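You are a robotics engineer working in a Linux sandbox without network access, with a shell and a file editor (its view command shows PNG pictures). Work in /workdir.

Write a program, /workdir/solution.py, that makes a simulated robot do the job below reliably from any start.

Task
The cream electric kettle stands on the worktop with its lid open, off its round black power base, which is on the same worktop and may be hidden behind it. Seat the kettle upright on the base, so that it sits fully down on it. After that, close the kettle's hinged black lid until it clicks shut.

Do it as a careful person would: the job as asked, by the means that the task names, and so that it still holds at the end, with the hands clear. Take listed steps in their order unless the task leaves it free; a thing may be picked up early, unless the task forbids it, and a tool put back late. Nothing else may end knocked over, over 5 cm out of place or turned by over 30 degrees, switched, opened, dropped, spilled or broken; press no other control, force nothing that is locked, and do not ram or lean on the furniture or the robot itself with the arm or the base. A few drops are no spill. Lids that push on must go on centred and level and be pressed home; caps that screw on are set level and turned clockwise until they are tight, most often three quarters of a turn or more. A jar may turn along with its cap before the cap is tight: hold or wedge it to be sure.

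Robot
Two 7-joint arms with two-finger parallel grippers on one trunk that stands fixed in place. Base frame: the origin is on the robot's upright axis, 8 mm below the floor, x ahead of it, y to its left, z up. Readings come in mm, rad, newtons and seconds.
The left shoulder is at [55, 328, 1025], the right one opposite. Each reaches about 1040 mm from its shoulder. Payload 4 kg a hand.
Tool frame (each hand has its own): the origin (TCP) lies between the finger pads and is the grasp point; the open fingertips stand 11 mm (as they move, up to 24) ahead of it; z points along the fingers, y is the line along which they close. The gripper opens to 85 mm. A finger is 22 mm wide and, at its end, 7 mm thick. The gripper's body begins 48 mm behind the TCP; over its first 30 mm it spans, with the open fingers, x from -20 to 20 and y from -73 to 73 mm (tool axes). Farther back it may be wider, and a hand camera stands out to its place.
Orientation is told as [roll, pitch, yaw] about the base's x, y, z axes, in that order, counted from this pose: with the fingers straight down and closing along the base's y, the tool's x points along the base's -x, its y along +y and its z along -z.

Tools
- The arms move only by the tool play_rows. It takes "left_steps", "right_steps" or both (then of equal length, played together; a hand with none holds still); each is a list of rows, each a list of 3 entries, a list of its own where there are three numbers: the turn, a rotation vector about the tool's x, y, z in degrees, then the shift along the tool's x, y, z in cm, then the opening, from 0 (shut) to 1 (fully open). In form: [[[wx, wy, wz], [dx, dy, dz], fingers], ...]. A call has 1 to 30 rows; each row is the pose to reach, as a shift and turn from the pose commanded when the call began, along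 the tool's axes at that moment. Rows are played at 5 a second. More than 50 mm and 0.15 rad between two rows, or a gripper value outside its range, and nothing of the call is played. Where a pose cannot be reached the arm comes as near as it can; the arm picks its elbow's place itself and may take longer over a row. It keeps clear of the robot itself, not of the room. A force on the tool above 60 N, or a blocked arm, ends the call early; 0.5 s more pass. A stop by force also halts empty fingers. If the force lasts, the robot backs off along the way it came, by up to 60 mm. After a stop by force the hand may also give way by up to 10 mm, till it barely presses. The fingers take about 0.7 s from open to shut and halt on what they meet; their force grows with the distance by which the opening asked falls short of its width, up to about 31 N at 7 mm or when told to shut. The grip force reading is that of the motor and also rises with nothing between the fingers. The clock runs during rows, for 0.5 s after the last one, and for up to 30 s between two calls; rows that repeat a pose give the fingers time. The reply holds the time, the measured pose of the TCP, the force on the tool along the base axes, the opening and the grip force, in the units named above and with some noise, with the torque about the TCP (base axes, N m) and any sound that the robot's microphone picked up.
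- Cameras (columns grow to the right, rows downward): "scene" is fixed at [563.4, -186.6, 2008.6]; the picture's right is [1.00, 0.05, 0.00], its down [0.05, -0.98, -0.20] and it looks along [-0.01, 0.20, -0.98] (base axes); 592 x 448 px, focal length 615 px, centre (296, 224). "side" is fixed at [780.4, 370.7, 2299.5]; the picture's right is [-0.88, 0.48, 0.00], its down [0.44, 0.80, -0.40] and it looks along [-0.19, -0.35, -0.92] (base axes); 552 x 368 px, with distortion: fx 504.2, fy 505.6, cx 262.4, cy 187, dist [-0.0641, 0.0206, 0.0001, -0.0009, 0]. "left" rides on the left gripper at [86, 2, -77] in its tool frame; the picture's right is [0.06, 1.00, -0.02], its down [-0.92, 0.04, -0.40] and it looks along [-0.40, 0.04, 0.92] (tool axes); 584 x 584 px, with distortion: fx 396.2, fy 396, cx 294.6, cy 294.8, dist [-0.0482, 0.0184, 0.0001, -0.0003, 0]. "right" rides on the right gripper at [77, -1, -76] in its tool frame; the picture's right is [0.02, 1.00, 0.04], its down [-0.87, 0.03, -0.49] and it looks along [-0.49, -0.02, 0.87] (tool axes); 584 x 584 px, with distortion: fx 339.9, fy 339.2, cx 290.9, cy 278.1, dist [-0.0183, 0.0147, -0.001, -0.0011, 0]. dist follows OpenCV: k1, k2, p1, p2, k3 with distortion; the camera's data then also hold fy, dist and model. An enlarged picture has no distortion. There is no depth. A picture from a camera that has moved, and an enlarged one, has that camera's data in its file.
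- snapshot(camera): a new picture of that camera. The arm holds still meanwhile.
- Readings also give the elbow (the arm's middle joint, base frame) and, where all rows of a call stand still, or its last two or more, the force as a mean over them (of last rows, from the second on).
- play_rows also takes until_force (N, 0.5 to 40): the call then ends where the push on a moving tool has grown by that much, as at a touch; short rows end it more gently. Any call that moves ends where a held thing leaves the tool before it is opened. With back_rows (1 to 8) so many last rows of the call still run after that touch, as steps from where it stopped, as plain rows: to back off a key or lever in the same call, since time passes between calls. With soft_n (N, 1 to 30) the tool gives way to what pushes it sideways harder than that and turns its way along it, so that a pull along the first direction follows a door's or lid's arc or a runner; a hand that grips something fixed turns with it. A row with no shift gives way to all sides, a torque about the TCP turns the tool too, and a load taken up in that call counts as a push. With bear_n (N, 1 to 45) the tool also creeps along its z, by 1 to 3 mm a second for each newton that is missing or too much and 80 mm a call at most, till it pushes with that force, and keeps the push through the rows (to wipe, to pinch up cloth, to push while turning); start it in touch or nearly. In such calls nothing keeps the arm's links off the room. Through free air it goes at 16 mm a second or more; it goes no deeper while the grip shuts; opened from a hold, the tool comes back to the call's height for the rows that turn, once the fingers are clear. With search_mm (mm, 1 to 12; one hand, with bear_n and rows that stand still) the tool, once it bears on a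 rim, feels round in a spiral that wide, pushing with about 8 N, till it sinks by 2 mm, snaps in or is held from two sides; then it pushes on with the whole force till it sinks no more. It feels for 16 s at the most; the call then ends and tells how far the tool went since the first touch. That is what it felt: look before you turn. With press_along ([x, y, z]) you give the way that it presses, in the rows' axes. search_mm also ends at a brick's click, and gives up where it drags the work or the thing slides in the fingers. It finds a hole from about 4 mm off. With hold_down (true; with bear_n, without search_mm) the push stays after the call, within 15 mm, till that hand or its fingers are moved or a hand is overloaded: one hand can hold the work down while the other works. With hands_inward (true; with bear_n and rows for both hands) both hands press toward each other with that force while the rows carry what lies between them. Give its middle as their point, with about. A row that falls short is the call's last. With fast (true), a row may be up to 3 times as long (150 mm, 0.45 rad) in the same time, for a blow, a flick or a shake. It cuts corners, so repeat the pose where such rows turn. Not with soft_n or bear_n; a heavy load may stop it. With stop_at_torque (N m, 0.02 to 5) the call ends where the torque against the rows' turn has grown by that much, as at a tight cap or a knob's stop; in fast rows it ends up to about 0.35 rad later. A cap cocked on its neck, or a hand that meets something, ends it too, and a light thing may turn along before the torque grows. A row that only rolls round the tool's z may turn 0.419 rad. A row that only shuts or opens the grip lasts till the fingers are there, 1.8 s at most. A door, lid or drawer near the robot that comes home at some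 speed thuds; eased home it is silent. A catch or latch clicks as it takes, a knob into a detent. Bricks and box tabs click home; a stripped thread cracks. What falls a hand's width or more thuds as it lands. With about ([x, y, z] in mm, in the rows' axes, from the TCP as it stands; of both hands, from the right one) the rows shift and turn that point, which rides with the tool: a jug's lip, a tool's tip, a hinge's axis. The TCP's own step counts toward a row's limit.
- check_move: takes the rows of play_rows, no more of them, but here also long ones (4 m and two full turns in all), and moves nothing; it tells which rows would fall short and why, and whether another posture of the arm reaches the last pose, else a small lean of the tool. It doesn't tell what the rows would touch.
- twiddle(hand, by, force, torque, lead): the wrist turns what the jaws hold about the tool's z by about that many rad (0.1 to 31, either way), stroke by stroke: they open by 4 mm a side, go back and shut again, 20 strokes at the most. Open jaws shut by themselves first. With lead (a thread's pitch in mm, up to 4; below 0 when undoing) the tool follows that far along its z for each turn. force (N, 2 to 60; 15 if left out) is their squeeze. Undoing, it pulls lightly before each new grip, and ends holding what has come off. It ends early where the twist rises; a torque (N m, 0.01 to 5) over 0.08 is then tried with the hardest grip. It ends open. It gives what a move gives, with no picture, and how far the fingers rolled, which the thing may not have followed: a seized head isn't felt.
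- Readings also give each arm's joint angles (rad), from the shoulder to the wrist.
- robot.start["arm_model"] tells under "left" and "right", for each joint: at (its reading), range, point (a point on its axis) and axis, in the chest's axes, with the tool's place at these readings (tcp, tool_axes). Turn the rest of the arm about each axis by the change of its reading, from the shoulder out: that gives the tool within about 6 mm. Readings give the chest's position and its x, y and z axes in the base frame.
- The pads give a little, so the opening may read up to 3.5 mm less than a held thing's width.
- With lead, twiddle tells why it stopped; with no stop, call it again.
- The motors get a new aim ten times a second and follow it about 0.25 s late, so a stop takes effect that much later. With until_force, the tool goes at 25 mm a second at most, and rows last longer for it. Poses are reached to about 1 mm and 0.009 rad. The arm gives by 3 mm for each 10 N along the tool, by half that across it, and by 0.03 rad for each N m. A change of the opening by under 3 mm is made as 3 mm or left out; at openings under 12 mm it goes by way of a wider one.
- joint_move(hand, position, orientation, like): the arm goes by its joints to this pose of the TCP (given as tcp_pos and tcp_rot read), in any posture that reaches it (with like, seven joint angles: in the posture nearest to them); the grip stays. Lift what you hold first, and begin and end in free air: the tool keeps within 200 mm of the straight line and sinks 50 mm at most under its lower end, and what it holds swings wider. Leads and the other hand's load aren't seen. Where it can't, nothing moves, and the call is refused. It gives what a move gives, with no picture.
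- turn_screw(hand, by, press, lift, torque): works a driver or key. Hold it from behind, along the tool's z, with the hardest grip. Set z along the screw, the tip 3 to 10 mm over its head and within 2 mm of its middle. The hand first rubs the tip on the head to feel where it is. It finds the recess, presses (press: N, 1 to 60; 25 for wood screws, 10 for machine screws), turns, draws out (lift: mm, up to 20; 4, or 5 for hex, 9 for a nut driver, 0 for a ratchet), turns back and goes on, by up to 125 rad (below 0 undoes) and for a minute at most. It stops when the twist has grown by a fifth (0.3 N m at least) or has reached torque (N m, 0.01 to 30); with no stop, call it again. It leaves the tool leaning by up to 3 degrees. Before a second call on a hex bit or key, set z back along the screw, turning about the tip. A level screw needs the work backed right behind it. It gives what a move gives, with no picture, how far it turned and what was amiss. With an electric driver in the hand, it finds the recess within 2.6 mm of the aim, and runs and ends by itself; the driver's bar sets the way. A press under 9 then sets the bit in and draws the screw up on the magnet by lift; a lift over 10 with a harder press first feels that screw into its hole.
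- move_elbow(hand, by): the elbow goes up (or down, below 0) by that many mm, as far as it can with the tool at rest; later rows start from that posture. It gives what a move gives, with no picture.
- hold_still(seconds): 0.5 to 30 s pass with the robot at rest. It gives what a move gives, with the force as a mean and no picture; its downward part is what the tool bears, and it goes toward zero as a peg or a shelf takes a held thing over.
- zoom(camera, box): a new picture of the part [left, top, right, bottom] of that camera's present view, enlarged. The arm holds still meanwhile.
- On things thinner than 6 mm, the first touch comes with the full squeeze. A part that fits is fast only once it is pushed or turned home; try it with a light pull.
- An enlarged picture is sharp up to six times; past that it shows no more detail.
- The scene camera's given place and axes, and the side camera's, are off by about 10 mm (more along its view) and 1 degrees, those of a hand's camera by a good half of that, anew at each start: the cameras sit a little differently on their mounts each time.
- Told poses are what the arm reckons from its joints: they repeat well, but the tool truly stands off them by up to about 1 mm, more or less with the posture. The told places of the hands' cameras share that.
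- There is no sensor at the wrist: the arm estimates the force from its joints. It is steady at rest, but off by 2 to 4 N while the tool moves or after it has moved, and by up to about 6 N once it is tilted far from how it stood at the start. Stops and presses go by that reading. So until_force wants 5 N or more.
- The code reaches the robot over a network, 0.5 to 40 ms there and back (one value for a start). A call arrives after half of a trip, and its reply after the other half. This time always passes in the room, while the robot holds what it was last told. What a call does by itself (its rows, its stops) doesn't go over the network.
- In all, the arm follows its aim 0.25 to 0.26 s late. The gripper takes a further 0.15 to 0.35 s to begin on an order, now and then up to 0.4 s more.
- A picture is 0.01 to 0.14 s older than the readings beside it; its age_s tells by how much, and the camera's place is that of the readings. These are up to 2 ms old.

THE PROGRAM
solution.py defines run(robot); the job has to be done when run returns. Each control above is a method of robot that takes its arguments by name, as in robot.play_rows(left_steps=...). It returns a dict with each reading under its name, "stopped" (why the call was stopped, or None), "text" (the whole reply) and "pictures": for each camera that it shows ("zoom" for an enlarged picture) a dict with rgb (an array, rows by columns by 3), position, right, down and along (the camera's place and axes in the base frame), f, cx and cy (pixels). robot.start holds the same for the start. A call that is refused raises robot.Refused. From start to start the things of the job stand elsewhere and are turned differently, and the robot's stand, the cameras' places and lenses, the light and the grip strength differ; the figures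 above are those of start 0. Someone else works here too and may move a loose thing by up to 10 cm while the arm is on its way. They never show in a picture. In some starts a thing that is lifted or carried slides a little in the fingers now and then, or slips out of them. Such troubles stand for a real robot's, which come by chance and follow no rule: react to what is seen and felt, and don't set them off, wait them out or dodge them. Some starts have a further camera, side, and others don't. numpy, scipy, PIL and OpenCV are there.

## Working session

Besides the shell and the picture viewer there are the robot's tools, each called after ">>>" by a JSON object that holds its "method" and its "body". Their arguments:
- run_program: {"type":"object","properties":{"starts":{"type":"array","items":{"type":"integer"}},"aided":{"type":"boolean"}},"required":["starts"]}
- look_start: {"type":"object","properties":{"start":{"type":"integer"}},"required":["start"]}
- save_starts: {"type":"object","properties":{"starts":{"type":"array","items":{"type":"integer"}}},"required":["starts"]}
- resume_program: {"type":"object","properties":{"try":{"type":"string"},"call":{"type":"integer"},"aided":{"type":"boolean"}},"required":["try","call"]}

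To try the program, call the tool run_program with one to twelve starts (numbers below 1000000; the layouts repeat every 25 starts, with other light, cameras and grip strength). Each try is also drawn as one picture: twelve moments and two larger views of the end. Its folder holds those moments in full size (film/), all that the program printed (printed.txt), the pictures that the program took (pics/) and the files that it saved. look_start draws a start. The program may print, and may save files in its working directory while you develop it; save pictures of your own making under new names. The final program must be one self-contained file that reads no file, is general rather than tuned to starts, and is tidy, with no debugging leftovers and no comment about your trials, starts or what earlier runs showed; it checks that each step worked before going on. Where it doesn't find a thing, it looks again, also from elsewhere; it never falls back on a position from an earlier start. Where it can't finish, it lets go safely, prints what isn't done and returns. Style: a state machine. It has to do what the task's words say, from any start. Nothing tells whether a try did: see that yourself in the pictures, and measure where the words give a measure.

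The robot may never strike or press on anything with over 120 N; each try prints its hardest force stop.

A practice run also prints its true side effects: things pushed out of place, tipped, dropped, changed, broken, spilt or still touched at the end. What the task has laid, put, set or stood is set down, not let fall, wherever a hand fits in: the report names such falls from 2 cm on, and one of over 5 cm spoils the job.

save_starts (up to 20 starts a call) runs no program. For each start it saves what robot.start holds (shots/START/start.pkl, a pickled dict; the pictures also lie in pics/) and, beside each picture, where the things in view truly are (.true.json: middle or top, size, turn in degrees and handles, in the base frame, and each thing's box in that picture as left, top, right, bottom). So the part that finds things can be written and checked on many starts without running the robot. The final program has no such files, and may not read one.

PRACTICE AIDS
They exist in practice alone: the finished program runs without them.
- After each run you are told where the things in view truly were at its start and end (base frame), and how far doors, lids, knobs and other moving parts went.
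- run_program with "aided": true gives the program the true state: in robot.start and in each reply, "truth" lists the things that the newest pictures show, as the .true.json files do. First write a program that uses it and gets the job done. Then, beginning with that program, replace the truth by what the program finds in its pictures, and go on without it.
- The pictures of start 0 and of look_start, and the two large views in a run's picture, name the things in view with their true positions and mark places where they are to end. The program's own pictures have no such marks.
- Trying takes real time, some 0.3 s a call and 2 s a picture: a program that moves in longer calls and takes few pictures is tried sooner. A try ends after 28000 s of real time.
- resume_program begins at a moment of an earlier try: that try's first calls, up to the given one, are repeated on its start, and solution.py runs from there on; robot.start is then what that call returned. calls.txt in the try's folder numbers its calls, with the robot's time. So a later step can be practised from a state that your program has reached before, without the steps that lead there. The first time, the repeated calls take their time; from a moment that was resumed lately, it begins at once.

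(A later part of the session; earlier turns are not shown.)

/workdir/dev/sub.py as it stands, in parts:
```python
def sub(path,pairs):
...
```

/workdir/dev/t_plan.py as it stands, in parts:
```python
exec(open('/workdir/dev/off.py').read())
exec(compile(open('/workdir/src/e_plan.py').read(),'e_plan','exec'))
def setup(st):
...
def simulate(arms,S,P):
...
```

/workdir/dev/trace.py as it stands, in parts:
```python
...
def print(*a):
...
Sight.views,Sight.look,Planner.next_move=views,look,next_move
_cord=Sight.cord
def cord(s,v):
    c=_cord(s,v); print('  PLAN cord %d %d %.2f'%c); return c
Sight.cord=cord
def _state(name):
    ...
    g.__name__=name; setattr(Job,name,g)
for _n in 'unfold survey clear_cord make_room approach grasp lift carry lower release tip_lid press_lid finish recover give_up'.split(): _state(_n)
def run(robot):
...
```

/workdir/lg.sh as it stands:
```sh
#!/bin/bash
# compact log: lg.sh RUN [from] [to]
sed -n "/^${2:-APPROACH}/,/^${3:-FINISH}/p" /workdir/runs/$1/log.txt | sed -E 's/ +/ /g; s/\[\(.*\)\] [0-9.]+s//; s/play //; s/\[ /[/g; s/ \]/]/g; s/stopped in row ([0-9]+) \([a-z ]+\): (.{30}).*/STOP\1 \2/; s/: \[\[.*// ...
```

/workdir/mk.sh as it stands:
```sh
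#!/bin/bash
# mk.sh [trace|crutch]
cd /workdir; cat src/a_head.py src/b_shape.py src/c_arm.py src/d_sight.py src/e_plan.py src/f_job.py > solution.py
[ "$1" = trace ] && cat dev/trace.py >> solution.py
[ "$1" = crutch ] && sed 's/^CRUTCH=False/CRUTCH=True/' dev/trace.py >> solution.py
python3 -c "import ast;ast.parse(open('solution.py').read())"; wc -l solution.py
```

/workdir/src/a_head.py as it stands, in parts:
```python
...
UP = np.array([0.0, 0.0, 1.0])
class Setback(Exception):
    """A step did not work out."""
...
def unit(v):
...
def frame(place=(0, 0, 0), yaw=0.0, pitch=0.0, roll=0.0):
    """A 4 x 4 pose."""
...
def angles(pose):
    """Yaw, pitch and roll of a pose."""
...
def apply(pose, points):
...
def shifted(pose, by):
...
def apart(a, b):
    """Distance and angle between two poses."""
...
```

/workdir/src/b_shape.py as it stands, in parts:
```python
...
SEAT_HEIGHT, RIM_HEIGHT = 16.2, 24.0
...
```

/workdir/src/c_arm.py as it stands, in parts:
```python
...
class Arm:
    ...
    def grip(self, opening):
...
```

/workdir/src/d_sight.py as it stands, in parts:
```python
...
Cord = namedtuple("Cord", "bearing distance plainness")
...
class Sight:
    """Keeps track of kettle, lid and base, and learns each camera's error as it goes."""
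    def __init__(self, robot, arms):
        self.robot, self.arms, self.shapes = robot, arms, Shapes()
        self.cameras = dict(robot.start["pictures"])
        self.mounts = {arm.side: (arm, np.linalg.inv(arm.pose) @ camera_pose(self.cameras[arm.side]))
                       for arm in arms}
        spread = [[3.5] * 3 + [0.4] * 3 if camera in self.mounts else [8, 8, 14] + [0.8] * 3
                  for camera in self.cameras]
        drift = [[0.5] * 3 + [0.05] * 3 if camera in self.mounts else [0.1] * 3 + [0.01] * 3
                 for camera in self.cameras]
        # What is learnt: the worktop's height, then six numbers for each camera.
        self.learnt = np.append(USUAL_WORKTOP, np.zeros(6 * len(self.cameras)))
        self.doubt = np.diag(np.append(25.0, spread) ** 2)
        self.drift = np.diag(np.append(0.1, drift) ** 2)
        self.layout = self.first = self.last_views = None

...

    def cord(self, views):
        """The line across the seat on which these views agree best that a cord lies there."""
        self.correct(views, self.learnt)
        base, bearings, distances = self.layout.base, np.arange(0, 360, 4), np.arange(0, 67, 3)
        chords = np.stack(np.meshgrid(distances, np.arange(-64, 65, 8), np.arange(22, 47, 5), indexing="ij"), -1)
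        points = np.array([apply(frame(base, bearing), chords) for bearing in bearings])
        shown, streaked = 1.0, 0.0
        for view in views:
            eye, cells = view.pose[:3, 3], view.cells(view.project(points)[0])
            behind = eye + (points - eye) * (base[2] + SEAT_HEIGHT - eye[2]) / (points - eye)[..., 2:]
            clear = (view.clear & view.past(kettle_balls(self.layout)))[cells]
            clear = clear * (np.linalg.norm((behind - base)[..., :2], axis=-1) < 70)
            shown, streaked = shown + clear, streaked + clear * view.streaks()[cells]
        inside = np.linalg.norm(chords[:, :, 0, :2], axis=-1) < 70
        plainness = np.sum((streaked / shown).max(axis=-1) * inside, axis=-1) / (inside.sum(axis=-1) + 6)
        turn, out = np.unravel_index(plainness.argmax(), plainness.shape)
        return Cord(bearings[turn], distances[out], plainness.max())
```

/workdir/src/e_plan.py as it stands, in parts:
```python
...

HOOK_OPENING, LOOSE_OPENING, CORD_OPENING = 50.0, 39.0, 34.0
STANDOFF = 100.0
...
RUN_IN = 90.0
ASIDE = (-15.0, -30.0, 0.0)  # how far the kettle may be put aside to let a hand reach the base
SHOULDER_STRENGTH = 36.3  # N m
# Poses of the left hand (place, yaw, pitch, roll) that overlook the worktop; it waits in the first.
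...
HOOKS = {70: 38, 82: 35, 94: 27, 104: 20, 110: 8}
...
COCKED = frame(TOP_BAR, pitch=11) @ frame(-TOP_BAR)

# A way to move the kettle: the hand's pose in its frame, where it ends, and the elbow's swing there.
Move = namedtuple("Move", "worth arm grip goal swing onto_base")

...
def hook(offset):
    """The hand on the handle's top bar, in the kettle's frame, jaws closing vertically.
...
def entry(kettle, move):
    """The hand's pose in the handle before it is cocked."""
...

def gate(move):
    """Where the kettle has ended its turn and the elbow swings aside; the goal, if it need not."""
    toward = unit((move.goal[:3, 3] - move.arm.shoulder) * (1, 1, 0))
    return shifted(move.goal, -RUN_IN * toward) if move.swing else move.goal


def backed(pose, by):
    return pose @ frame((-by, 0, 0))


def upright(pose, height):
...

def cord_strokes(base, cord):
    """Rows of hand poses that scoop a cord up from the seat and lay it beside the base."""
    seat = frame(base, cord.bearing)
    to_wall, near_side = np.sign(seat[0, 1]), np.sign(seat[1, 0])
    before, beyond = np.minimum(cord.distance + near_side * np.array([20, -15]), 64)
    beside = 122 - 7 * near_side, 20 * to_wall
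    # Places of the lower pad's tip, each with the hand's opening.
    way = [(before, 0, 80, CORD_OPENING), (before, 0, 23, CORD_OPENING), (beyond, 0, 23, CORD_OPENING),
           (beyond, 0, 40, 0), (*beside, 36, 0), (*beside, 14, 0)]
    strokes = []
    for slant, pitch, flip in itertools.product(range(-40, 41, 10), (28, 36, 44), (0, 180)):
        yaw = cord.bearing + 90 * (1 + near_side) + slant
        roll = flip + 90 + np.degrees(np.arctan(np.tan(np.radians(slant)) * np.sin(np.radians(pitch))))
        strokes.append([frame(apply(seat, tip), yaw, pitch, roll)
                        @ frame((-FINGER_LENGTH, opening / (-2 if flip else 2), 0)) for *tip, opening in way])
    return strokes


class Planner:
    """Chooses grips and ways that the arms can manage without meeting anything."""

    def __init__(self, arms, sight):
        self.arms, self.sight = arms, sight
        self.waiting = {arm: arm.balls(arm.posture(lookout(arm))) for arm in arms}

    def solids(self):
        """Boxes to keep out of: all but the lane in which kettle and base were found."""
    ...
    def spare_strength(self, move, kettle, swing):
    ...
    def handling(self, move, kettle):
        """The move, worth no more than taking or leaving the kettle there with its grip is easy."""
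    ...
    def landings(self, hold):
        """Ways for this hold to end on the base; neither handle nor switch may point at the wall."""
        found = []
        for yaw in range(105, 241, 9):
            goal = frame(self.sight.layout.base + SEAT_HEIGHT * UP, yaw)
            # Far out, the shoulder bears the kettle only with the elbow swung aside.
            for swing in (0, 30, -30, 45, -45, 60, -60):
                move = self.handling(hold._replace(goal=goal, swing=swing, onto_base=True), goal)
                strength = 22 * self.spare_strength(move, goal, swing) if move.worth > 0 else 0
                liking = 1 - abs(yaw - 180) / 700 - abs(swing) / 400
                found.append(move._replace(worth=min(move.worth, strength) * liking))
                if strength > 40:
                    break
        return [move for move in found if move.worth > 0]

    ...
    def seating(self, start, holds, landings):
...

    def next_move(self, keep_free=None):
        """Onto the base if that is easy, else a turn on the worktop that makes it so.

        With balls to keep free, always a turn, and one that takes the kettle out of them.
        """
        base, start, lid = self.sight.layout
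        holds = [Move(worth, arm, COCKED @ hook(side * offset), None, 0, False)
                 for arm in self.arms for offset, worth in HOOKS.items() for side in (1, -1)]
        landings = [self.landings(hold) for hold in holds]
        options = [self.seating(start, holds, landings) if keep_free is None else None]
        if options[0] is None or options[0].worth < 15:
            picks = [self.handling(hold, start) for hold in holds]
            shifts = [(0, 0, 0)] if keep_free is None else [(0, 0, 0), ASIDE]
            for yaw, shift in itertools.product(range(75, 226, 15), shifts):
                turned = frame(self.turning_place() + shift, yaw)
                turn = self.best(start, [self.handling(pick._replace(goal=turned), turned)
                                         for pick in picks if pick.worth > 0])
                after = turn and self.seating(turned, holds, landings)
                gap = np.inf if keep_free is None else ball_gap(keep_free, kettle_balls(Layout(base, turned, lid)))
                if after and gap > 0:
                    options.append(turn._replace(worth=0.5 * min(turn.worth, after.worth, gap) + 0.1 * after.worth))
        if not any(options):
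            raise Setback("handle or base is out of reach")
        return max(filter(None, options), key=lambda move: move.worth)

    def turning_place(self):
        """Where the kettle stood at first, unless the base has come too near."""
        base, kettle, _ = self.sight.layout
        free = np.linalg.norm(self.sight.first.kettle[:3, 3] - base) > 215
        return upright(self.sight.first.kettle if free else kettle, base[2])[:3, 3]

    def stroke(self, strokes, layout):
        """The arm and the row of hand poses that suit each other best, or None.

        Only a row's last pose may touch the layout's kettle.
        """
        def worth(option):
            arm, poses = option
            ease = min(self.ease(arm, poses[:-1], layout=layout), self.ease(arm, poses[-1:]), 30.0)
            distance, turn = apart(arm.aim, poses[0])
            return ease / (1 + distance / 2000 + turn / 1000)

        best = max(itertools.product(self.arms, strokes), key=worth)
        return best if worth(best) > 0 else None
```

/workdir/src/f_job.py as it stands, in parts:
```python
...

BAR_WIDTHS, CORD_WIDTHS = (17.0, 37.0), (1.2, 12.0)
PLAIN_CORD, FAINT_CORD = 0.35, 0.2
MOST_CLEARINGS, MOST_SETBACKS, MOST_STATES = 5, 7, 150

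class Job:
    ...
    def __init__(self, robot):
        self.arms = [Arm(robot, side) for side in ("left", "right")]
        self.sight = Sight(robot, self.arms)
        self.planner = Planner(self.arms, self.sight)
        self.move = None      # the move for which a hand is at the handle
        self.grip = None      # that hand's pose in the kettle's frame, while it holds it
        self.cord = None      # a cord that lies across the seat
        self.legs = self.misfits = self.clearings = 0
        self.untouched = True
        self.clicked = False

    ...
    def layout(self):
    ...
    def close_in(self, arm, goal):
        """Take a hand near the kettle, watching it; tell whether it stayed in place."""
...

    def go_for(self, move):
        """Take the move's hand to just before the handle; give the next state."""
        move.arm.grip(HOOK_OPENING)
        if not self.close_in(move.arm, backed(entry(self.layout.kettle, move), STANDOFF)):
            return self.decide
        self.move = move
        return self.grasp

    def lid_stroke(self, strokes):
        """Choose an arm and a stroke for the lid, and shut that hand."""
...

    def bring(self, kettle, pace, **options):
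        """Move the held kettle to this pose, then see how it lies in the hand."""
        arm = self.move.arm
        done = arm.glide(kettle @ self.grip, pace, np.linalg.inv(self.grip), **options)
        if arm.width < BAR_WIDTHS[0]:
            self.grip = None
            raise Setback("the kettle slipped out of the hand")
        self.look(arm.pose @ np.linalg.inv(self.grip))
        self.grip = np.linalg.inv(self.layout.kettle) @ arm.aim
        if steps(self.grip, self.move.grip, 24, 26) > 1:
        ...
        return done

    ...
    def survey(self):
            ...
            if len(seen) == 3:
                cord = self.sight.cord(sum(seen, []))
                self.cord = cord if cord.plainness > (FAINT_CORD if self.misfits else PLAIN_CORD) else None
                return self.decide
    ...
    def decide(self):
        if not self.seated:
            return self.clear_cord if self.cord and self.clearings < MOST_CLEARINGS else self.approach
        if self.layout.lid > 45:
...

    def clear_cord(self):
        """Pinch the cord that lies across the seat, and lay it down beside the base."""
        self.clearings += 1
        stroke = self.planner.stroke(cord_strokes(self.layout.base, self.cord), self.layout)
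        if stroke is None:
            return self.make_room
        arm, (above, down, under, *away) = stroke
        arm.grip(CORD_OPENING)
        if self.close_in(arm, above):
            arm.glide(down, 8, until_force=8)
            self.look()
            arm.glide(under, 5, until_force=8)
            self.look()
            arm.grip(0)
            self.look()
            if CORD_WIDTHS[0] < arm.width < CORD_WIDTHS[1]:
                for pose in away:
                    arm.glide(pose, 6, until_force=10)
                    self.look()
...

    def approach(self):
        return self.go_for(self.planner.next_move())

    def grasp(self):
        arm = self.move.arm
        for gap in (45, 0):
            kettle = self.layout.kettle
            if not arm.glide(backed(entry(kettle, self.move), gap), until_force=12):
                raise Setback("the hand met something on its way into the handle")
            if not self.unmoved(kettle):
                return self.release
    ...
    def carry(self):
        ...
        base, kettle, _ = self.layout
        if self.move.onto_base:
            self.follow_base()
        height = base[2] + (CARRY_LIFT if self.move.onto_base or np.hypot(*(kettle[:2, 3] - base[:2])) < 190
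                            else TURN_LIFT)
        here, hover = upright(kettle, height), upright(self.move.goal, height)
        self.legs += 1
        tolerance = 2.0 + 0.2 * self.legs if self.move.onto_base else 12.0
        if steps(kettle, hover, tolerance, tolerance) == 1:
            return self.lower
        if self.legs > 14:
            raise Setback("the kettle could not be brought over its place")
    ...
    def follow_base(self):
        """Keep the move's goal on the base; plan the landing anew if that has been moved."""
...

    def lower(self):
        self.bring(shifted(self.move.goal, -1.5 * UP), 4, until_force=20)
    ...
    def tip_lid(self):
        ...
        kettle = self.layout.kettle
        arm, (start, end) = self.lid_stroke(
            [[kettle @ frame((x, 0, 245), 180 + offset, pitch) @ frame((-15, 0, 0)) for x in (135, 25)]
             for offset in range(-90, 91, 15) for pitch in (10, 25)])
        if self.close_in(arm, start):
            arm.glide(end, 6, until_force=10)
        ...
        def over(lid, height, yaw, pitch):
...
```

View /workdir/pics/m.png

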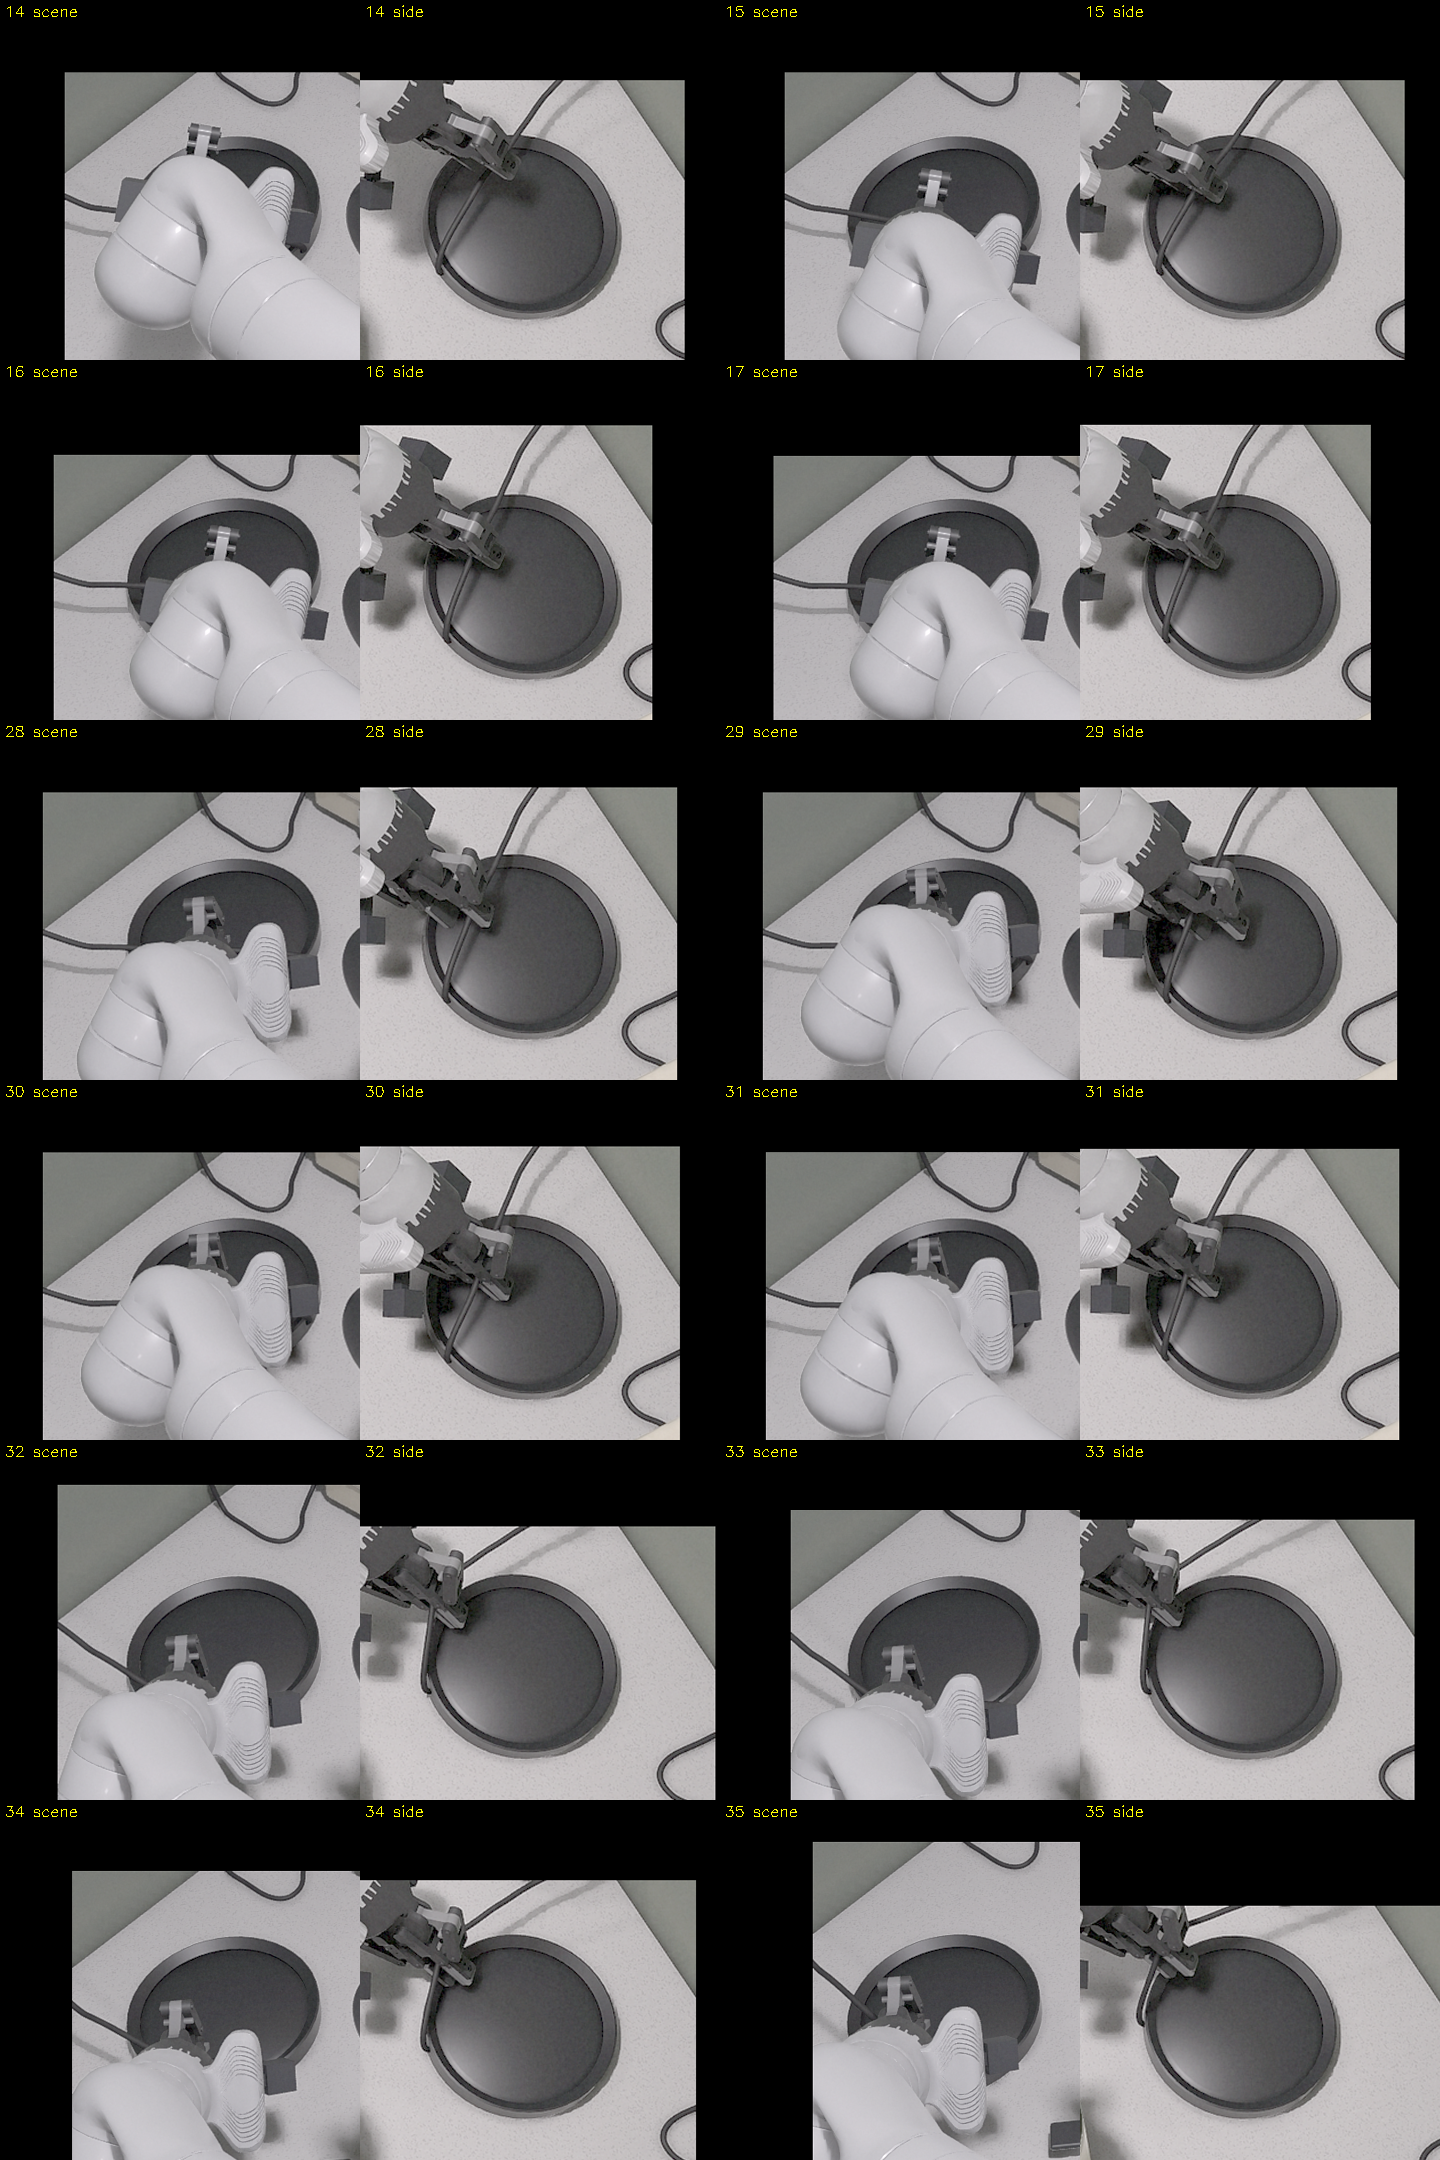

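```bash
cd /workdir && cp -r src dev/src_pinch && cat > /tmp/e.py <<'EOF'
exec(open('dev/sub.py').read())
sub('src/e_plan.py',[
("HOOK_OPENING, LOOSE_OPENING, CORD_OPENING = 50.0, 39.0, 34.0","HOOK_OPENING, LOOSE_OPENING = 50.0, 39.0"),
("ASIDE = (-15.0, -30.0, 0.0)  # how far the kettle may be put aside to let a hand reach the base\n",
 "CORD_BERTH = 88.0  # from the kettle's axis to a cord that its foot must miss\n"),
(("def cord_strokes(","class Planner:"),'''def sidestep(cord):
    """From the seat to where the kettle's foot comes down beside a cord that lies across it."""
    return apply(frame(yaw=cord.bearing), (cord.distance - CORD_BERTH, 0, 0)) if cord else np.zeros(3)


'''),
('''            # Far out, the shoulder bears the kettle only with the elbow swung aside.
            for swing in (0, 30, -30, 45, -45, 60, -60):
                move = self.handling(hold._replace(goal=goal, swing=swing, onto_base=True), goal)
                strength = 22 * self.spare_strength(move, goal, swing) if move.worth > 0 else 0
''','''            places = [goal] + [shifted(goal, sidestep(self.sight.cord))] * bool(self.sight.cord)
            # Far out, the shoulder bears the kettle only with the elbow swung aside.
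            for swing in (0, 30, -30, 45, -45, 60, -60):
                move = self.handling(hold._replace(goal=goal, swing=swing, onto_base=True), goal)
                if move.worth <= 0 or self.ease(move.arm, [places[-1] @ move.grip], swing) <= 0:
                    continue
                strength = 22 * min(self.spare_strength(move, place, swing) for place in places)
'''),
(("    def next_move(","    def turning_place("),'''    def next_move(self):
        """Onto the base if that is easy, else a turn on the worktop that makes it so."""
        start = self.sight.layout.kettle
        holds = [Move(worth, arm, COCKED @ hook(side * offset), None, 0, False)
                 for arm in self.arms for offset, worth in HOOKS.items() for side in (1, -1)]
        landings = [self.landings(hold) for hold in holds]
        options = [self.seating(start, holds, landings)]
        if options[0] is None or options[0].worth < 15:
            picks = [self.handling(hold, start) for hold in holds]
            for yaw in range(75, 226, 15):
                turned = frame(self.turning_place(), yaw)
                turn = self.best(start, [self.handling(pick._replace(goal=turned), turned)
                                         for pick in picks if pick.worth > 0])
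                after = turn and self.seating(turned, holds, landings)
                if after:
                    options.append(turn._replace(worth=0.5 * min(turn.worth, after.worth) + 0.1 * after.worth))
        if not any(options):
            raise Setback("handle or base is out of reach")
        return max(filter(None, options), key=lambda move: move.worth)

'''),
('''    def stroke(self, strokes, layout):
        """The arm and the row of hand poses that suit each other best, or None.

        Only a row's last pose may touch the layout's kettle.
        """
        def worth(option):
            arm, poses = option
            ease = min(self.ease(arm, poses[:-1], layout=layout), self.ease(arm, poses[-1:]), 30.0)
            distance, turn = apart(arm.aim, poses[0])
            return ease / (1 + distance / 2000 + turn / 1000)

        best = max(itertools.product(self.arms, strokes), key=worth)
        return best if worth(best) > 0 else None
''','''    def stroke(self, strokes):
        """The arm and the stroke (a free hand pose and one on the lid) that suit each other best."""
        def worth(option):
            arm, (start, end) = option
            ease = min(self.ease(arm, [start], layout=self.sight.layout), self.ease(arm, [end]), 30.0)
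            distance, turn = apart(arm.aim, start)
            return ease / (1 + distance / 2000 + turn / 1000)

        best = max(itertools.product(self.arms, strokes), key=worth)
        if worth(best) <= 0:
            raise Setback("the lid is out of reach")
        return best
'''),
])
sub('src/d_sight.py',[
("self.layout = self.first = self.last_views = None","self.layout = self.first = self.last_views = self.cord = None"),
("    def cord(self, views):","    def likeliest_cord(self, views):"),
])
sub('src/f_job.py',[
("BAR_WIDTHS, CORD_WIDTHS = (17.0, 37.0), (1.2, 12.0)","BAR_WIDTHS = (17.0, 37.0)"),
("MOST_CLEARINGS, MOST_SETBACKS, MOST_STATES = 5, 7, 150","MOST_SETBACKS, MOST_STATES = 7, 150"),
("        self.cord = None      # a cord that lies across the seat\n",""),
("self.legs = self.misfits = self.clearings = 0","self.legs = self.misfits = 0"),
(("    def go_for(","    def bring("),""),
('''                cord = self.sight.cord(sum(seen, []))
                self.cord = cord if''','''                cord = self.sight.likeliest_cord(sum(seen, []))
                self.sight.cord = cord if'''),
("            return self.clear_cord if self.cord and self.clearings < MOST_CLEARINGS else self.approach","            return self.approach"),
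(("    def clear_cord(","    def grasp("),'''    def approach(self):
        """Choose a move, and take its hand to just before the handle."""
        move = self.planner.next_move()
        move.arm.grip(HOOK_OPENING)
        if not self.close_in(move.arm, backed(entry(self.layout.kettle, move), STANDOFF)):
            return self.decide
        self.move = move
        return self.grasp

'''),
('''        if self.move.onto_base:
            self.follow_base()
        height =''','''        cord = self.move.onto_base and self.sight.cord
        if self.move.onto_base:
            self.follow_base()
        height ='''),
("upright(self.move.goal, height)\n","upright(shifted(self.move.goal, sidestep(cord)), height)\n"),
("            return self.lower\n        if self.legs > 14","            return self.clear_cord if cord else self.lower\n        if self.legs > 14"),
("    def lower(self):",'''    def clear_cord(self):
        """Dip the foot's edge into the seat beside the cord, and ease the cord out over the rim with it."""
        (first, kettle, _), bearing = self.layout, self.sight.cord.bearing
        yaw, place = angles(self.move.goal)[0], kettle[:2, 3]
        for _ in range(12):
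            dipped = frame((*place, first[2] + RIM_HEIGHT + 2.0), bearing, 3.5) @ frame(yaw=yaw - bearing)
            self.bring(dipped, 3, until_force=16)
            base, kettle, _ = self.layout
            off = base[:2] - kettle[:2, 3]
            if np.hypot(*off) < 2.5:
                self.move = self.move._replace(goal=frame(base + SEAT_HEIGHT * UP, yaw))
                return self.lower
            if np.linalg.norm(base - first) > 35:
                break
            place = kettle[:2, 3] + min(np.hypot(*off), 15.0) * unit(off)
        raise Setback("the cord does not give way")

    def lower(self):'''),
('''        arm, (start, end) = self.lid_stroke(
            [[kettle @ frame((x, 0, 245), 180 + offset, pitch) @ frame((-15, 0, 0)) for x in (135, 25)]
             for offset in range(-90, 91, 15) for pitch in (10, 25)])
''','''        arm, (start, end) = self.planner.stroke(
            [[kettle @ frame((x, 0, 245), 180 + offset, pitch) @ frame((-15, 0, 0)) for x in (135, 25)]
             for offset in range(-90, 91, 15) for pitch in (10, 25)])
        arm.grip(0)
'''),
('''        arm, (start, end) = self.lid_stroke(
            [[over(self.layout.lid, 35, yaw, pitch), over(0, -4, yaw, pitch)]
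             for yaw in range(-90, 46, 15) for pitch in (5, 15, 25)])
''','''        arm, (start, end) = self.planner.stroke(
            [[over(self.layout.lid, 35, yaw, pitch), over(0, -4, yaw, pitch)]
             for yaw in range(-90, 46, 15) for pitch in (5, 15, 25)])
        arm.grip(0)
'''),
])
sub('dev/trace.py',[("_cord=Sight.cord","_cord=Sight.likeliest_cord"),("Sight.cord=cord","Sight.likeliest_cord=cord"),("clear_cord make_room approach","clear_cord approach")])
EOF
cat dev/sub.py; python3 /tmp/e.py && ./mk.sh trace && cat dev/t_plan.py dev/off.py | head -80
```

```text
def sub(path,pairs):
    s=open(path).read()
    for a,b in pairs:
        if isinstance(a,tuple): i=s.index(a[0]); j=s.index(a[1],i) if a[1] else len(s); s=s[:i]+b+s[j:]
        else:
            assert s.count(a)==1,(a,s.count(a)); s=s.replace(a,b)
    open(path,'w').write(s)
1306 solution.py
exec(open('/workdir/dev/off.py').read())
exec(compile(open('/workdir/src/e_plan.py').read(),'e_plan','exec'))
def setup(st):
    R=types.SimpleNamespace(start=pickle.load(open(f'/workdir/shots/{st}/start.pkl','rb')))
    arms=[Arm(R,s) for s in('left','right')]; S=Sight(R,arms); T=None
    for f in glob.glob(f'/workdir/shots/{st}/pics/*.true.json'):
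        j=json.load(open(f)); T=truth_layout(j if isinstance(j,list) else j.get('things',j),T)
    S.layout=S.first=T; S.learnt[0]=T.base[2]
    for A in arms: put(A,lookout(A))
    return arms,S,Planner(arms,S)
def put(A,pose,swing=0,w=None):
    A.reply=dict(A.reply); A.aim=pose; A.reply[A.side+'_joint angles']=A.posture(pose,swing)
    if w is not None: A.reply[A.side+'_grip_width']=w
def desc(m): return '%s w%.0f off%.0f yaw%.0f sw%d%s'%(m.arm.side,m.worth,wrap(angles(m.grip)[0]-180),angles(m.goal)[0]%360,m.swing,'' if m.onto_base else ' TURN')
def simulate(arms,S,P):
    out=[]
    def go(A,goal,w):
        for B in arms:
            if B is not A and steps(B.aim,lookout(B),3,2)>1: P.route(B,lookout(B)); put(B,lookout(B))
        A.reply[A.side+'_grip_width']=w; out.append('(%d hops)'%len(P.route(A,goal))); put(A,goal)
    try:
        for i in range(3):
            m=P.next_move(); out.append(desc(m)); go(m.arm,backed(entry(S.layout.kettle,m),STANDOFF),50)
            S.layout=S.layout._replace(kettle=m.goal); put(m.arm,backed(entry(m.goal,m),STANDOFF),0)
            if m.onto_base: break
        else: raise Setback('loop')
        k=S.layout.kettle
        A,(a,b)=P.stroke([[k @ frame((x, 0, 245), 180 + o, p) @ frame((-15, 0, 0)) for x in (135, 25)] for o in range(-90, 91, 15) for p in (10, 25)],S.layout)
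        out.append('tip %s %.0f/%.0f'%(A.side,wrap(angles(a)[0]-angles(k)[0]-180),angles(a)[1])); go(A,a,0); put(A,shifted(between(a,b,.8),35*UP)); S.layout=S.layout._replace(lid=3.)
        kn=apply(frames(S.layout)[LID],(KNOB_MIDDLE,0,29))
        A,(a,b)=P.stroke([[frame(kn+h*UP,y,p)@frame((-8,0,11)) for h in(35,-7)] for y in range(-90,46,15) for p in (5,15,25)],S.layout)
        out.append('press %s %.0f/%.0f'%(A.side,*angles(a)[:2])); go(A,a,0); go(A,lookout(A),0)
    except Setback as e: out.append('FAIL '+str(e))
    return ' '.join(out)
if __name__=='__main__':
  for st in map(int,sys.argv[1:]):
    arms,S,P=setup(st); t=time.time()
    for n in (1,2,3,0,1,2):
        for A in arms: P.route(A,lookout(A,n)); put(A,lookout(A,n))
    print(st,simulate(arms,S,P),'%.0fs'%(time.time()-t),flush=True)
import pickle,types,json,glob,time,sys,warnings
for n in ('a_head','b_shape','c_arm','d_sight'): exec(compile(open('/workdir/src/%s.py'%n).read(),'/workdir/src/%s.py'%n,'exec'))
np.set_printoptions(precision=1,suppress=True,linewidth=200)
def truth_layout(tr,old=None):
    base,ket,lid=old if old else (None,None,None)
    for x in tr:
        if x['name']=='kettle':
            a=np.radians(x['yaw']); ket=frame(np.array([x['centre'][0],x['centre'][1],x['foot_top_z'][0]])-31.5*np.array([np.cos(a),np.sin(a),0]),x['yaw'])
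        if x['name']=='kettle lid': lid=x['now']
        if x['name']=='kettle base' and 'top' in x: base=np.array(x['top'])-16.6*UP
    return Layout(base,ket,lid)
def draw(S,last=None,out='/workdir/pics/m.png',s=1.5,cols=2):
    views,matches,layout=last or S.last; ims=[]; C=S.shapes.placed(layout)
    for v,(line,edge,found) in zip(views,matches):
        im=cv2.cvtColor(np.uint8(np.clip(v.light*220,0,255)),cv2.COLOR_GRAY2BGR); im=cv2.resize(im,None,fx=s,fy=s,interpolation=cv2.INTER_CUBIC)
        m=cv2.resize(v.clear,im.shape[1::-1],interpolation=0)==0; im[m,0]=np.minimum(im[m,0].astype(int)+50,255)
        at,far=v.project(spots(line,C)); miss=np.abs(np.sum((at-edge)*line.normal,1)*far/v.focal)
        for p,f,e,d in zip(at,found,miss,line.dark):
            c=((0,255,0) if d else (255,255,0)) if f and e<1.5 else ((0,0,255) if d else (255,0,255))
            cv2.circle(im,tuple(int(x) for x in np.rint((p+.5)*s-.5)),1,c,-1)
        ims.append(im)
    w=max(i.shape[1] for i in ims);h=max(i.shape[0] for i in ims); cols=min(cols,len(ims))
    W=np.zeros((h*((len(ims)+cols-1)//cols),w*cols,3),'uint8')
    for i,m in enumerate(ims): W[h*(i//cols):h*(i//cols)+m.shape[0],w*(i%cols):w*(i%cols)+m.shape[1]]=m
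    cv2.imwrite(out,W)
def errs(L,T):
    return 'base %s ket %s yaw %.1f lean %.1f lid %.1f'%(L.base-T.base,L.kettle[:3,3]-T.kettle[:3,3],wrap(angles(L.kettle)[0]-angles(T.kettle)[0]),lean(L.kettle),L.lid-T.lid)
def open_run(run):
    R=types.SimpleNamespace(start=pickle.load(open(f'/workdir/runs/{run}/start.pkl','rb')))
    return Sight(R,[Arm(R,s) for s in('left','right')]),sorted(glob.glob(f'/workdir/runs/{run}/look*.pkl'))
def mkviews(S,d,k=0,skip=()):
    r=d['rec'][k]
    return [View(c,p,S.error(S.learnt,c),d['balls'],r['middle']) for c,p,_ in r['shots'] if c not in skip]
```

```bash
cd /workdir && export OMP_NUM_THREADS=1 && cat > /tmp/e.py <<'EOF'
exec(open('dev/sub.py').read())
sub('src/e_plan.py',[
('''# A way to move the kettle: the hand's pose in its frame, where it ends, and the elbow's swing there.
Move = namedtuple("Move", "worth arm grip goal swing onto_base")''',
'''# A way to move the kettle: the hand's pose in its frame, where it ends, the elbow's swing there,
# whether that is on the base, and a cord that is in the way.
Move = namedtuple("Move", "worth arm grip goal swing onto_base cord", defaults=(None, 0, False, None))'''),
(("def gate(move):","def backed("),'''def arrival(move):
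    """Where the kettle comes down: at the goal, or beside a cord that lies across it."""
    if move.cord is None:
        return move.goal
    return shifted(move.goal, apply(frame(yaw=move.cord.bearing), (move.cord.distance - CORD_BERTH, 0, 0)))


def gate(move):
    """Where the kettle has ended its turn and the elbow swings aside; its arrival, if it need not."""
    toward = unit((move.goal[:3, 3] - move.arm.shoulder) * (1, 1, 0))
    return shifted(arrival(move), -RUN_IN * toward * bool(move.swing))


'''),
(("def sidestep(","class Planner:"),""),
('''            places = [goal] + [shifted(goal, sidestep(self.sight.cord))] * bool(self.sight.cord)
''',''),
('''                if move.worth <= 0 or self.ease(move.arm, [places[-1] @ move.grip], swing) <= 0:
                    continue
                strength = 22 * min(self.spare_strength(move, place, swing) for place in places)
''','''                if move.worth <= 0 or self.ease(move.arm, [arrival(move) @ move.grip], swing) <= 0:
                    continue
                strength = 22 * min(self.spare_strength(move, place, swing) for place in (goal, arrival(move)))
'''),
("swing=swing, onto_base=True), goal)","swing=swing, onto_base=True, cord=self.sight.cord), goal)"),
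("hook(side * offset), None, 0, False)","hook(side * offset))"),
])
sub('src/f_job.py',[
("        cord = self.move.onto_base and self.sight.cord\n",""),
("upright(shifted(self.move.goal, sidestep(cord)), height)","upright(arrival(self.move), height)"),
("self.clear_cord if cord else","self.clear_cord if self.move.cord else"),
("self.layout, self.sight.cord.bearing","self.layout, self.move.cord.bearing"),
])
s=open('dev/t_plan.py').read().replace("],S.layout)","])"); open('dev/t_plan.py','w').write(s)
EOF
python3 /tmp/e.py && ./mk.sh trace && cat > dev/t_cordplan.py <<'EOF'
__name__='x'
exec(open('/workdir/dev/t_plan.py').read())
for st in map(int,sys.argv[1:]):
  for c in (Cord(120,36,.5),Cord(100,15,.5),Cord(300,20,.5)):
    arms,S,P=setup(st); S.cord=c
    print(st,S.layout.base,c[:2],simulate(arms,S,P)[:110],flush=True)
EOF
python3 dev/t_cordplan.py 13 0 1 2 3
```

```text
1307 solution.py
13 [891.   67.  919.4] (120, 36) left w25 off94 yaw105 sw30 (3 hops) tip left 45/10 (5 hops) press left -30/5 (1 hops) (4 hops)
13 [891.   67.  919.4] (100, 15) left w25 off94 yaw105 sw30 (3 hops) tip left 45/10 (5 hops) press left -30/5 (1 hops) (4 hops)
13 [891.   67.  919.4] (300, 20) left w27 off94 yaw105 sw0 (3 hops) tip left 45/10 (5 hops) press left -30/5 (1 hops) (4 hops)
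0 [841.  -25.  918.4] (120, 36) left w33 off-70 yaw177 sw-30 (4 hops) tip left -60/10 (3 hops) press left -60/5 (1 hops) (4 hops)
0 [841.  -25.  918.4] (100, 15) left w33 off-70 yaw177 sw-30 (4 hops) tip left -60/10 (3 hops) press left -60/5 (1 hops) (4 hops)
0 [841.  -25.  918.4] (300, 20) left w34 off-70 yaw177 sw0 (4 hops) tip left -60/10 (3 hops) press left -60/5 (1 hops) (4 hops)
1 [ 828.  -154.   918.4] (120, 36) left w17 off94 yaw90 sw0 TURN (3 hops) right w39 off70 yaw132 sw0 (4 hops) tip right 60/10 (3 hops) press righ
1 [ 828.  -154.   918.4] (100, 15) left w17 off94 yaw90 sw0 TURN (3 hops) right w39 off70 yaw132 sw0 (4 hops) tip right 60/10 (3 hops) press righ
1 [ 828.  -154.   918.4] (300, 20) left w23 off94 yaw105 sw60 (3 hops) tip left 60/10 (4 hops) press left -15/5 (1 hops) (4 hops)
2 [943.   23.  913.4] (120, 36) left w8 off94 yaw120 sw0 TURN (3 hops) left w14 off70 yaw114 sw60 (2 hops) tip left 60/10 (3 hops) press left 
2 [943.   23.  913.4] (100, 15) left w14 off94 yaw90 sw0 TURN (3 hops) right w23 off70 yaw132 sw-60 (7 hops) tip right 60/10 (4 hops) press le
2 [943.   23.  913.4] (300, 20) left w29 off82 yaw105 sw45 (3 hops) tip left 45/10 (4 hops) press left -30/5 (1 hops) (4 hops)
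3 [ 978.  -108.   900.4] (120, 36) left w7 off104 yaw75 sw0 TURN (3 hops) right w12 off70 yaw123 sw-60 (5 hops) tip right 60/10 (4 hops) press ri
3 [ 978.  -108.   900.4] (100, 15) left w13 off104 yaw75 sw0 TURN (3 hops) right w29 off70 yaw123 sw-60 (5 hops) tip right 60/10 (4 hops) press r
3 [ 978.  -108.   900.4] (300, 20) left w13 off104 yaw75 sw0 TURN (3 hops) right w29 off70 yaw123 sw-60 (5 hops) tip right 60/10 (4 hops) press r
```

>>> {"method": "run_program", "body": {"starts": [13], "aided": true}}

```text
start 13: the program ran to its end; ended at 261 s after 195 calls; force stops 0; side effects: none; picture: runs/014_start13/film.png
truly, at the start (base frame, mm): kettle middle [651.0, 84.0, 1017.0], turned 1.0 degrees; kettle base top [891.0, 67.0, 936.0], turned -172.0 degrees; kettle lid middle [673.0, 85.0, 1176.0], turned to 82.0 degrees (shut 0.0, open 82.0); sponge middle [523.0, 265.0, 936.0]; towel warmer door middle [694.0, -361.0, 1118.0], turned to 0.0 degrees (shut 0.0, open 110.0); towel warmer switch middle [701.0, -510.0, 953.0], turned to -7.0 degrees (shut -7.0, open 7.0)
truly, at the end (base frame, mm): kettle middle [882.0, 108.0, 1033.0], turned 105.0 degrees; kettle base top [889.0, 78.0, 936.0], turned 180.0 degrees; kettle lid middle [889.0, 80.0, 1134.0], turned to -0.0 degrees (shut 0.0, open 82.0); towel warmer door middle [694.0, -361.0, 1118.0], turned to 0.0 degrees (shut 0.0, open 110.0); sponge middle [523.0, 265.0, 936.0]; dish cloth middle [850.0, -354.0, 1260.0], its own corners [[710.0, -224.0, 1261.0], [719.0, -484.0, 1261.0], [981.0, -479.0, 1260.0], [973.0, -219.0, 1262.0]], 100% lying open
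truly, parts that move: kettle lid turns from 0 (shut) to 82 (open) degrees: 82 at the start, -0 to 82 on the way, -0 at the end; towel warmer door turns from 0 (shut) to 110 (open) degrees: 0 at the start, 0 to 0 on the way, 0 at the end; towel warmer switch turns from -7 (shut) to 7 (open) degrees: -7 at the start, -7 to -7 on the way, -7 at the end; kettle switch turns from 0 (shut) to 14 (open) degrees: -0 at the start, -0 to -0 on the way, 0 at the end; soap dispenser pump slides from 0 (shut) to 13 (open) mm: -0 at the start, -0 to -0 on the way, -0 at the end; tap lever turns from 0 (shut) to 40 (open) degrees: 0 at the start, 0 to 0 on the way, 0 at the end; tap spout turns from 0 (shut) to 60 (open) degrees: 0 at the start, 0 to 0 on the way, 0 at the end
  PLAN cord 120 36 0.53
  PLAN 23.7 left offset 94 from [620.7  84.5 918.4] 1 to [892.5  67.7 934.6] 105 swing 45 2.0s
The kettle is seated on its base.
The lid is shut.
```

```bash
cd /workdir && export OMP_NUM_THREADS=1 && W=200 ./lg.sh 014_start13 LIFT FINISH | sed -E 's/\[-?[0-9.]+( -?[0-9.]+){6}\]//' | head -70; python3 -c "
import cv2
im=cv2.imread('runs/014_start13/film.png'); print(im.shape); cv2.imwrite('pics/f.png',cv2.resize(im,None,fx=0.6,fy=0.6,interpolation=cv2.INTER_AREA))"
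```

```text
LIFT
 left 164.1 [709.0, 90.9, 1109.0] F [0.6, -2.1, -10.3] w 28.8 35.6  
 look 7 True x1  ERR base [1. 0.7 -0.8] ket [-0.3 1.2 -0.5] yaw -0.3 lean 0.8/1 lid 81.5/81.9 byaw 98.0 [891. 67.]
 left 166.5 [705.9, 92.1, 1135.9] F [-0.1, -4.3, -10.5] w 28.8 35.9  
 look 8 True x1  ERR base [1. 0.7 -0.8] ket [-0.5 1. -0.8] yaw -0.3 lean 0.5/1 lid 81.7/81.9 byaw 98.0 [891. 67.]
 left 171.5 [773.9, 140.4, 1136.5] F [0.9, -2.6, -9.4] w 28.5 35.7  
 look 9 True x1  ERR base [0.9 0.6 -0.8] ket [-1.8 -0.6 0.1] yaw 0.1 lean 1.5/2 lid 81.4/81.8 byaw 98.0 [891. 67.]
 left 175.6 [804.0, 133.2, 1134.4] F [-0.9, -1.0, -9.3] w 26.4 35.8  
 look 10 True x1  ERR base [1. 0.9 -0.8] ket [1.1 -5.4 1.2] yaw 0.1 lean 3.9/4 lid 82.1/81.9 byaw 98.0 [891. 67.]
 left 181.4 [889.9, 109.7, 1135.6] F [0.5, -1.4, -9.7] w 26.4 35.8  
 look 11 True x1  ERR base [1.3 0.6 -0.9] ket [0.5 0.1 0.4] yaw 0.4 lean 0.4/0 lid 82.4/81.9 byaw 98.0 [891. 67.]
CLEAR_CORD
 left 183.8 [884.5, 117.6, 1119.1] F [0.4, -2.4, -8.4] w 26.4 35.9  
 look 12 True x1  ERR base [1.3 0.6 -0.9] ket [4.4 -3.9 1.8] yaw 0.1 lean 3.5/4 lid 82.4/81.9 byaw 98.0 [891. 67.]
 left 186.5 [876.8, 130.7, 1119.7] F [0.5, -3.1, -8.3] w 26.4 35.9  
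 look 13 True x1  ERR base [1.2 0.8 -0.9] ket [3.8 -3.5 0.7] yaw -0.1 lean 3.4/4 lid 82.5/81.9 byaw 98.0 [891. 67.]
 left 189.1 [869.4, 144.1, 1118.4] F [1.4, -2.6, -9.9] w 26.4 35.7  
 look 14 True x1  ERR base [1.3 0.7 -0.9] ket [4.1 -3.9 0.9] yaw -0.1 lean 3.5/4 lid 82.7/81.9 byaw 98.0 [891. 67.]
 left 191.7 [861.7, 157.1, 1119.3] F [-0.3, -3.2, -10.2] w 26.4 35.8  
 look 15 True x1  ERR base [1.6 1.1 -1.] ket [4.4 -4.7 1.] yaw -0.1 lean 3.8/4 lid 82.7/81.9 byaw 97.0 [891. 68.]
 left 193.9 [857.6, 164.6, 1118.4] F [1.8, -4.2, -8.8] w 26.0 35.7  
 look 16 True x1  ERR base [1.6 0.6 -1.] ket [6.5 -5.3 1.1] yaw 0.1 lean 4.5/5 lid 82.7/81.9 byaw 95.0 [891. 71.]
 left 195.9 [858.0, 167.6, 1119.6] F [2.2, -2.9, -9.1] w 26.0 35.2  
 look 17 True x1  ERR base [1.9 0.7 -1.] ket [5. -3.8 0.1] yaw -0.2 lean 3.4/4 lid 82.4/81.9 byaw 91.0 [890. 76.]
 left 197.8 [858.1, 171.8, 1119.0] F [1.8, -2.8, -10.1] w 26.0 35.8  
 look 18 True x1  ERR base [1.3 1.4 -1.1] ket [5.5 -4.2 1.3] yaw 0.0 lean 3.6/4 lid 82.4/81.9 byaw 90.0 [890. 77.]
LOWER
 left 199.8 [862.2, 164.5, 1114.7] F [1.3, -3.0, -5.7] w 26.0 35.7  
 look 19 True x1  ERR base [2.3 1. -1.1] ket [1.7 0.5 -0.2] yaw -0.2 lean 0.3/0 lid 82.2/81.9 byaw 90.0 [889. 78.]
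RELEASE
 left 203.2 [862.1, 164.5, 1113.9] F [-0.9, -2.3, -0.7] w 39.7 0.0  
 left 204.3 [863.8, 162.6, 1114.0] F [-0.4, -3.7, -0.8] w 39.7 0.0  
 left 205.8 [863.8, 162.7, 1113.9] F [-0.3, -3.4, -0.7] w 50.5 0.1  
 left 210.6 [768.9, 129.9, 1113.7] F [-0.6, -1.6, -0.6] w 50.5 0.0  
 look 20 True x1  ERR base [2.3 0.9 -1.1] ket [1.5 0.5 -0.4] yaw -0.1 lean 0.1/0 lid 81.8/81.9 byaw 90.0 [889. 78.]
TIP_LID
 left 218.6 [769.2, 129.9, 1113.2] F [0.3, -2.3, -1.0] w 0.0 26.7  
 look 21 True x1  ERR base [2.1 1. -1.1] ket [1.3 0.7 -0.3] yaw -0.2 lean 0.0/0 lid 81.8/81.9 byaw 90.0 [889. 78.]
 look 22 True x1  ERR base [2.2 1.1 -0.9] ket [1.3 0.7 0.2] yaw -0.2 lean 0.0/0 lid 81.8/81.9 byaw 90.0 [889. 78.]
 look 23 True x1  ERR base [2.2 1. -0.7] ket [1.2 0.5 0.4] yaw -0.2 lean 0.0/0 lid 81.7/81.9 byaw 90.0 [889. 78.]
 look 24 True x1  ERR base [2.2 0.9 -0.7] ket [1.4 0.5 0.2] yaw -0.2 lean 0.0/0 lid 81.9/81.9 byaw 90.0 [889. 78.]
 left 239.1 [872.0, 108.7, 1182.7] F [0.2, -3.4, -0.8] w 0.0 26.7  
 left 240.6 [866.6, 131.0, 1218.1] F [0.8, -3.4, -2.3] w 0.0 26.5  
 look 25 True x1  ERR base [2.2 0.9 -0.7] ket [1.7 0.3 0.2] yaw -0.2 lean 0.3/0 lid 3.0/2.9 byaw 90.0 [889. 78.]
PRESS_LID
 left 242.8 [866.7, 130.8, 1217.6] F [0.9, -3.4, -2.2] w 0.0 26.4  
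 look 26 True x1  ERR base [2.3 1. -0.6] ket [1.7 0.6 0.3] yaw -0.1 lean 0.1/0 lid 2.9/2.9 byaw 90.0 [889. 78.]
 left 248.6 [887.9, 69.2, 1177.0] F [-2.6, -1.4, 3.9] w 0.0 25.6  
 left 251.5 [888.1, 68.3, 1174.2] F [0.3, -2.0, 10.0] w 0.0 26.0  click heard: click
 left 253.1 [887.7, 70.5, 1202.4] F [0.5, -3.1, -1.8] w 0.0 26.4  
 look 27 True x1  ERR base [2.4 1. -0.6] ket [1.7 0.7 0.3] yaw -0.1 lean 0.1/0 lid -0.0/-0.0 byaw 90.0 [889. 78.]
FINISH
(1000, 1280, 3)
```

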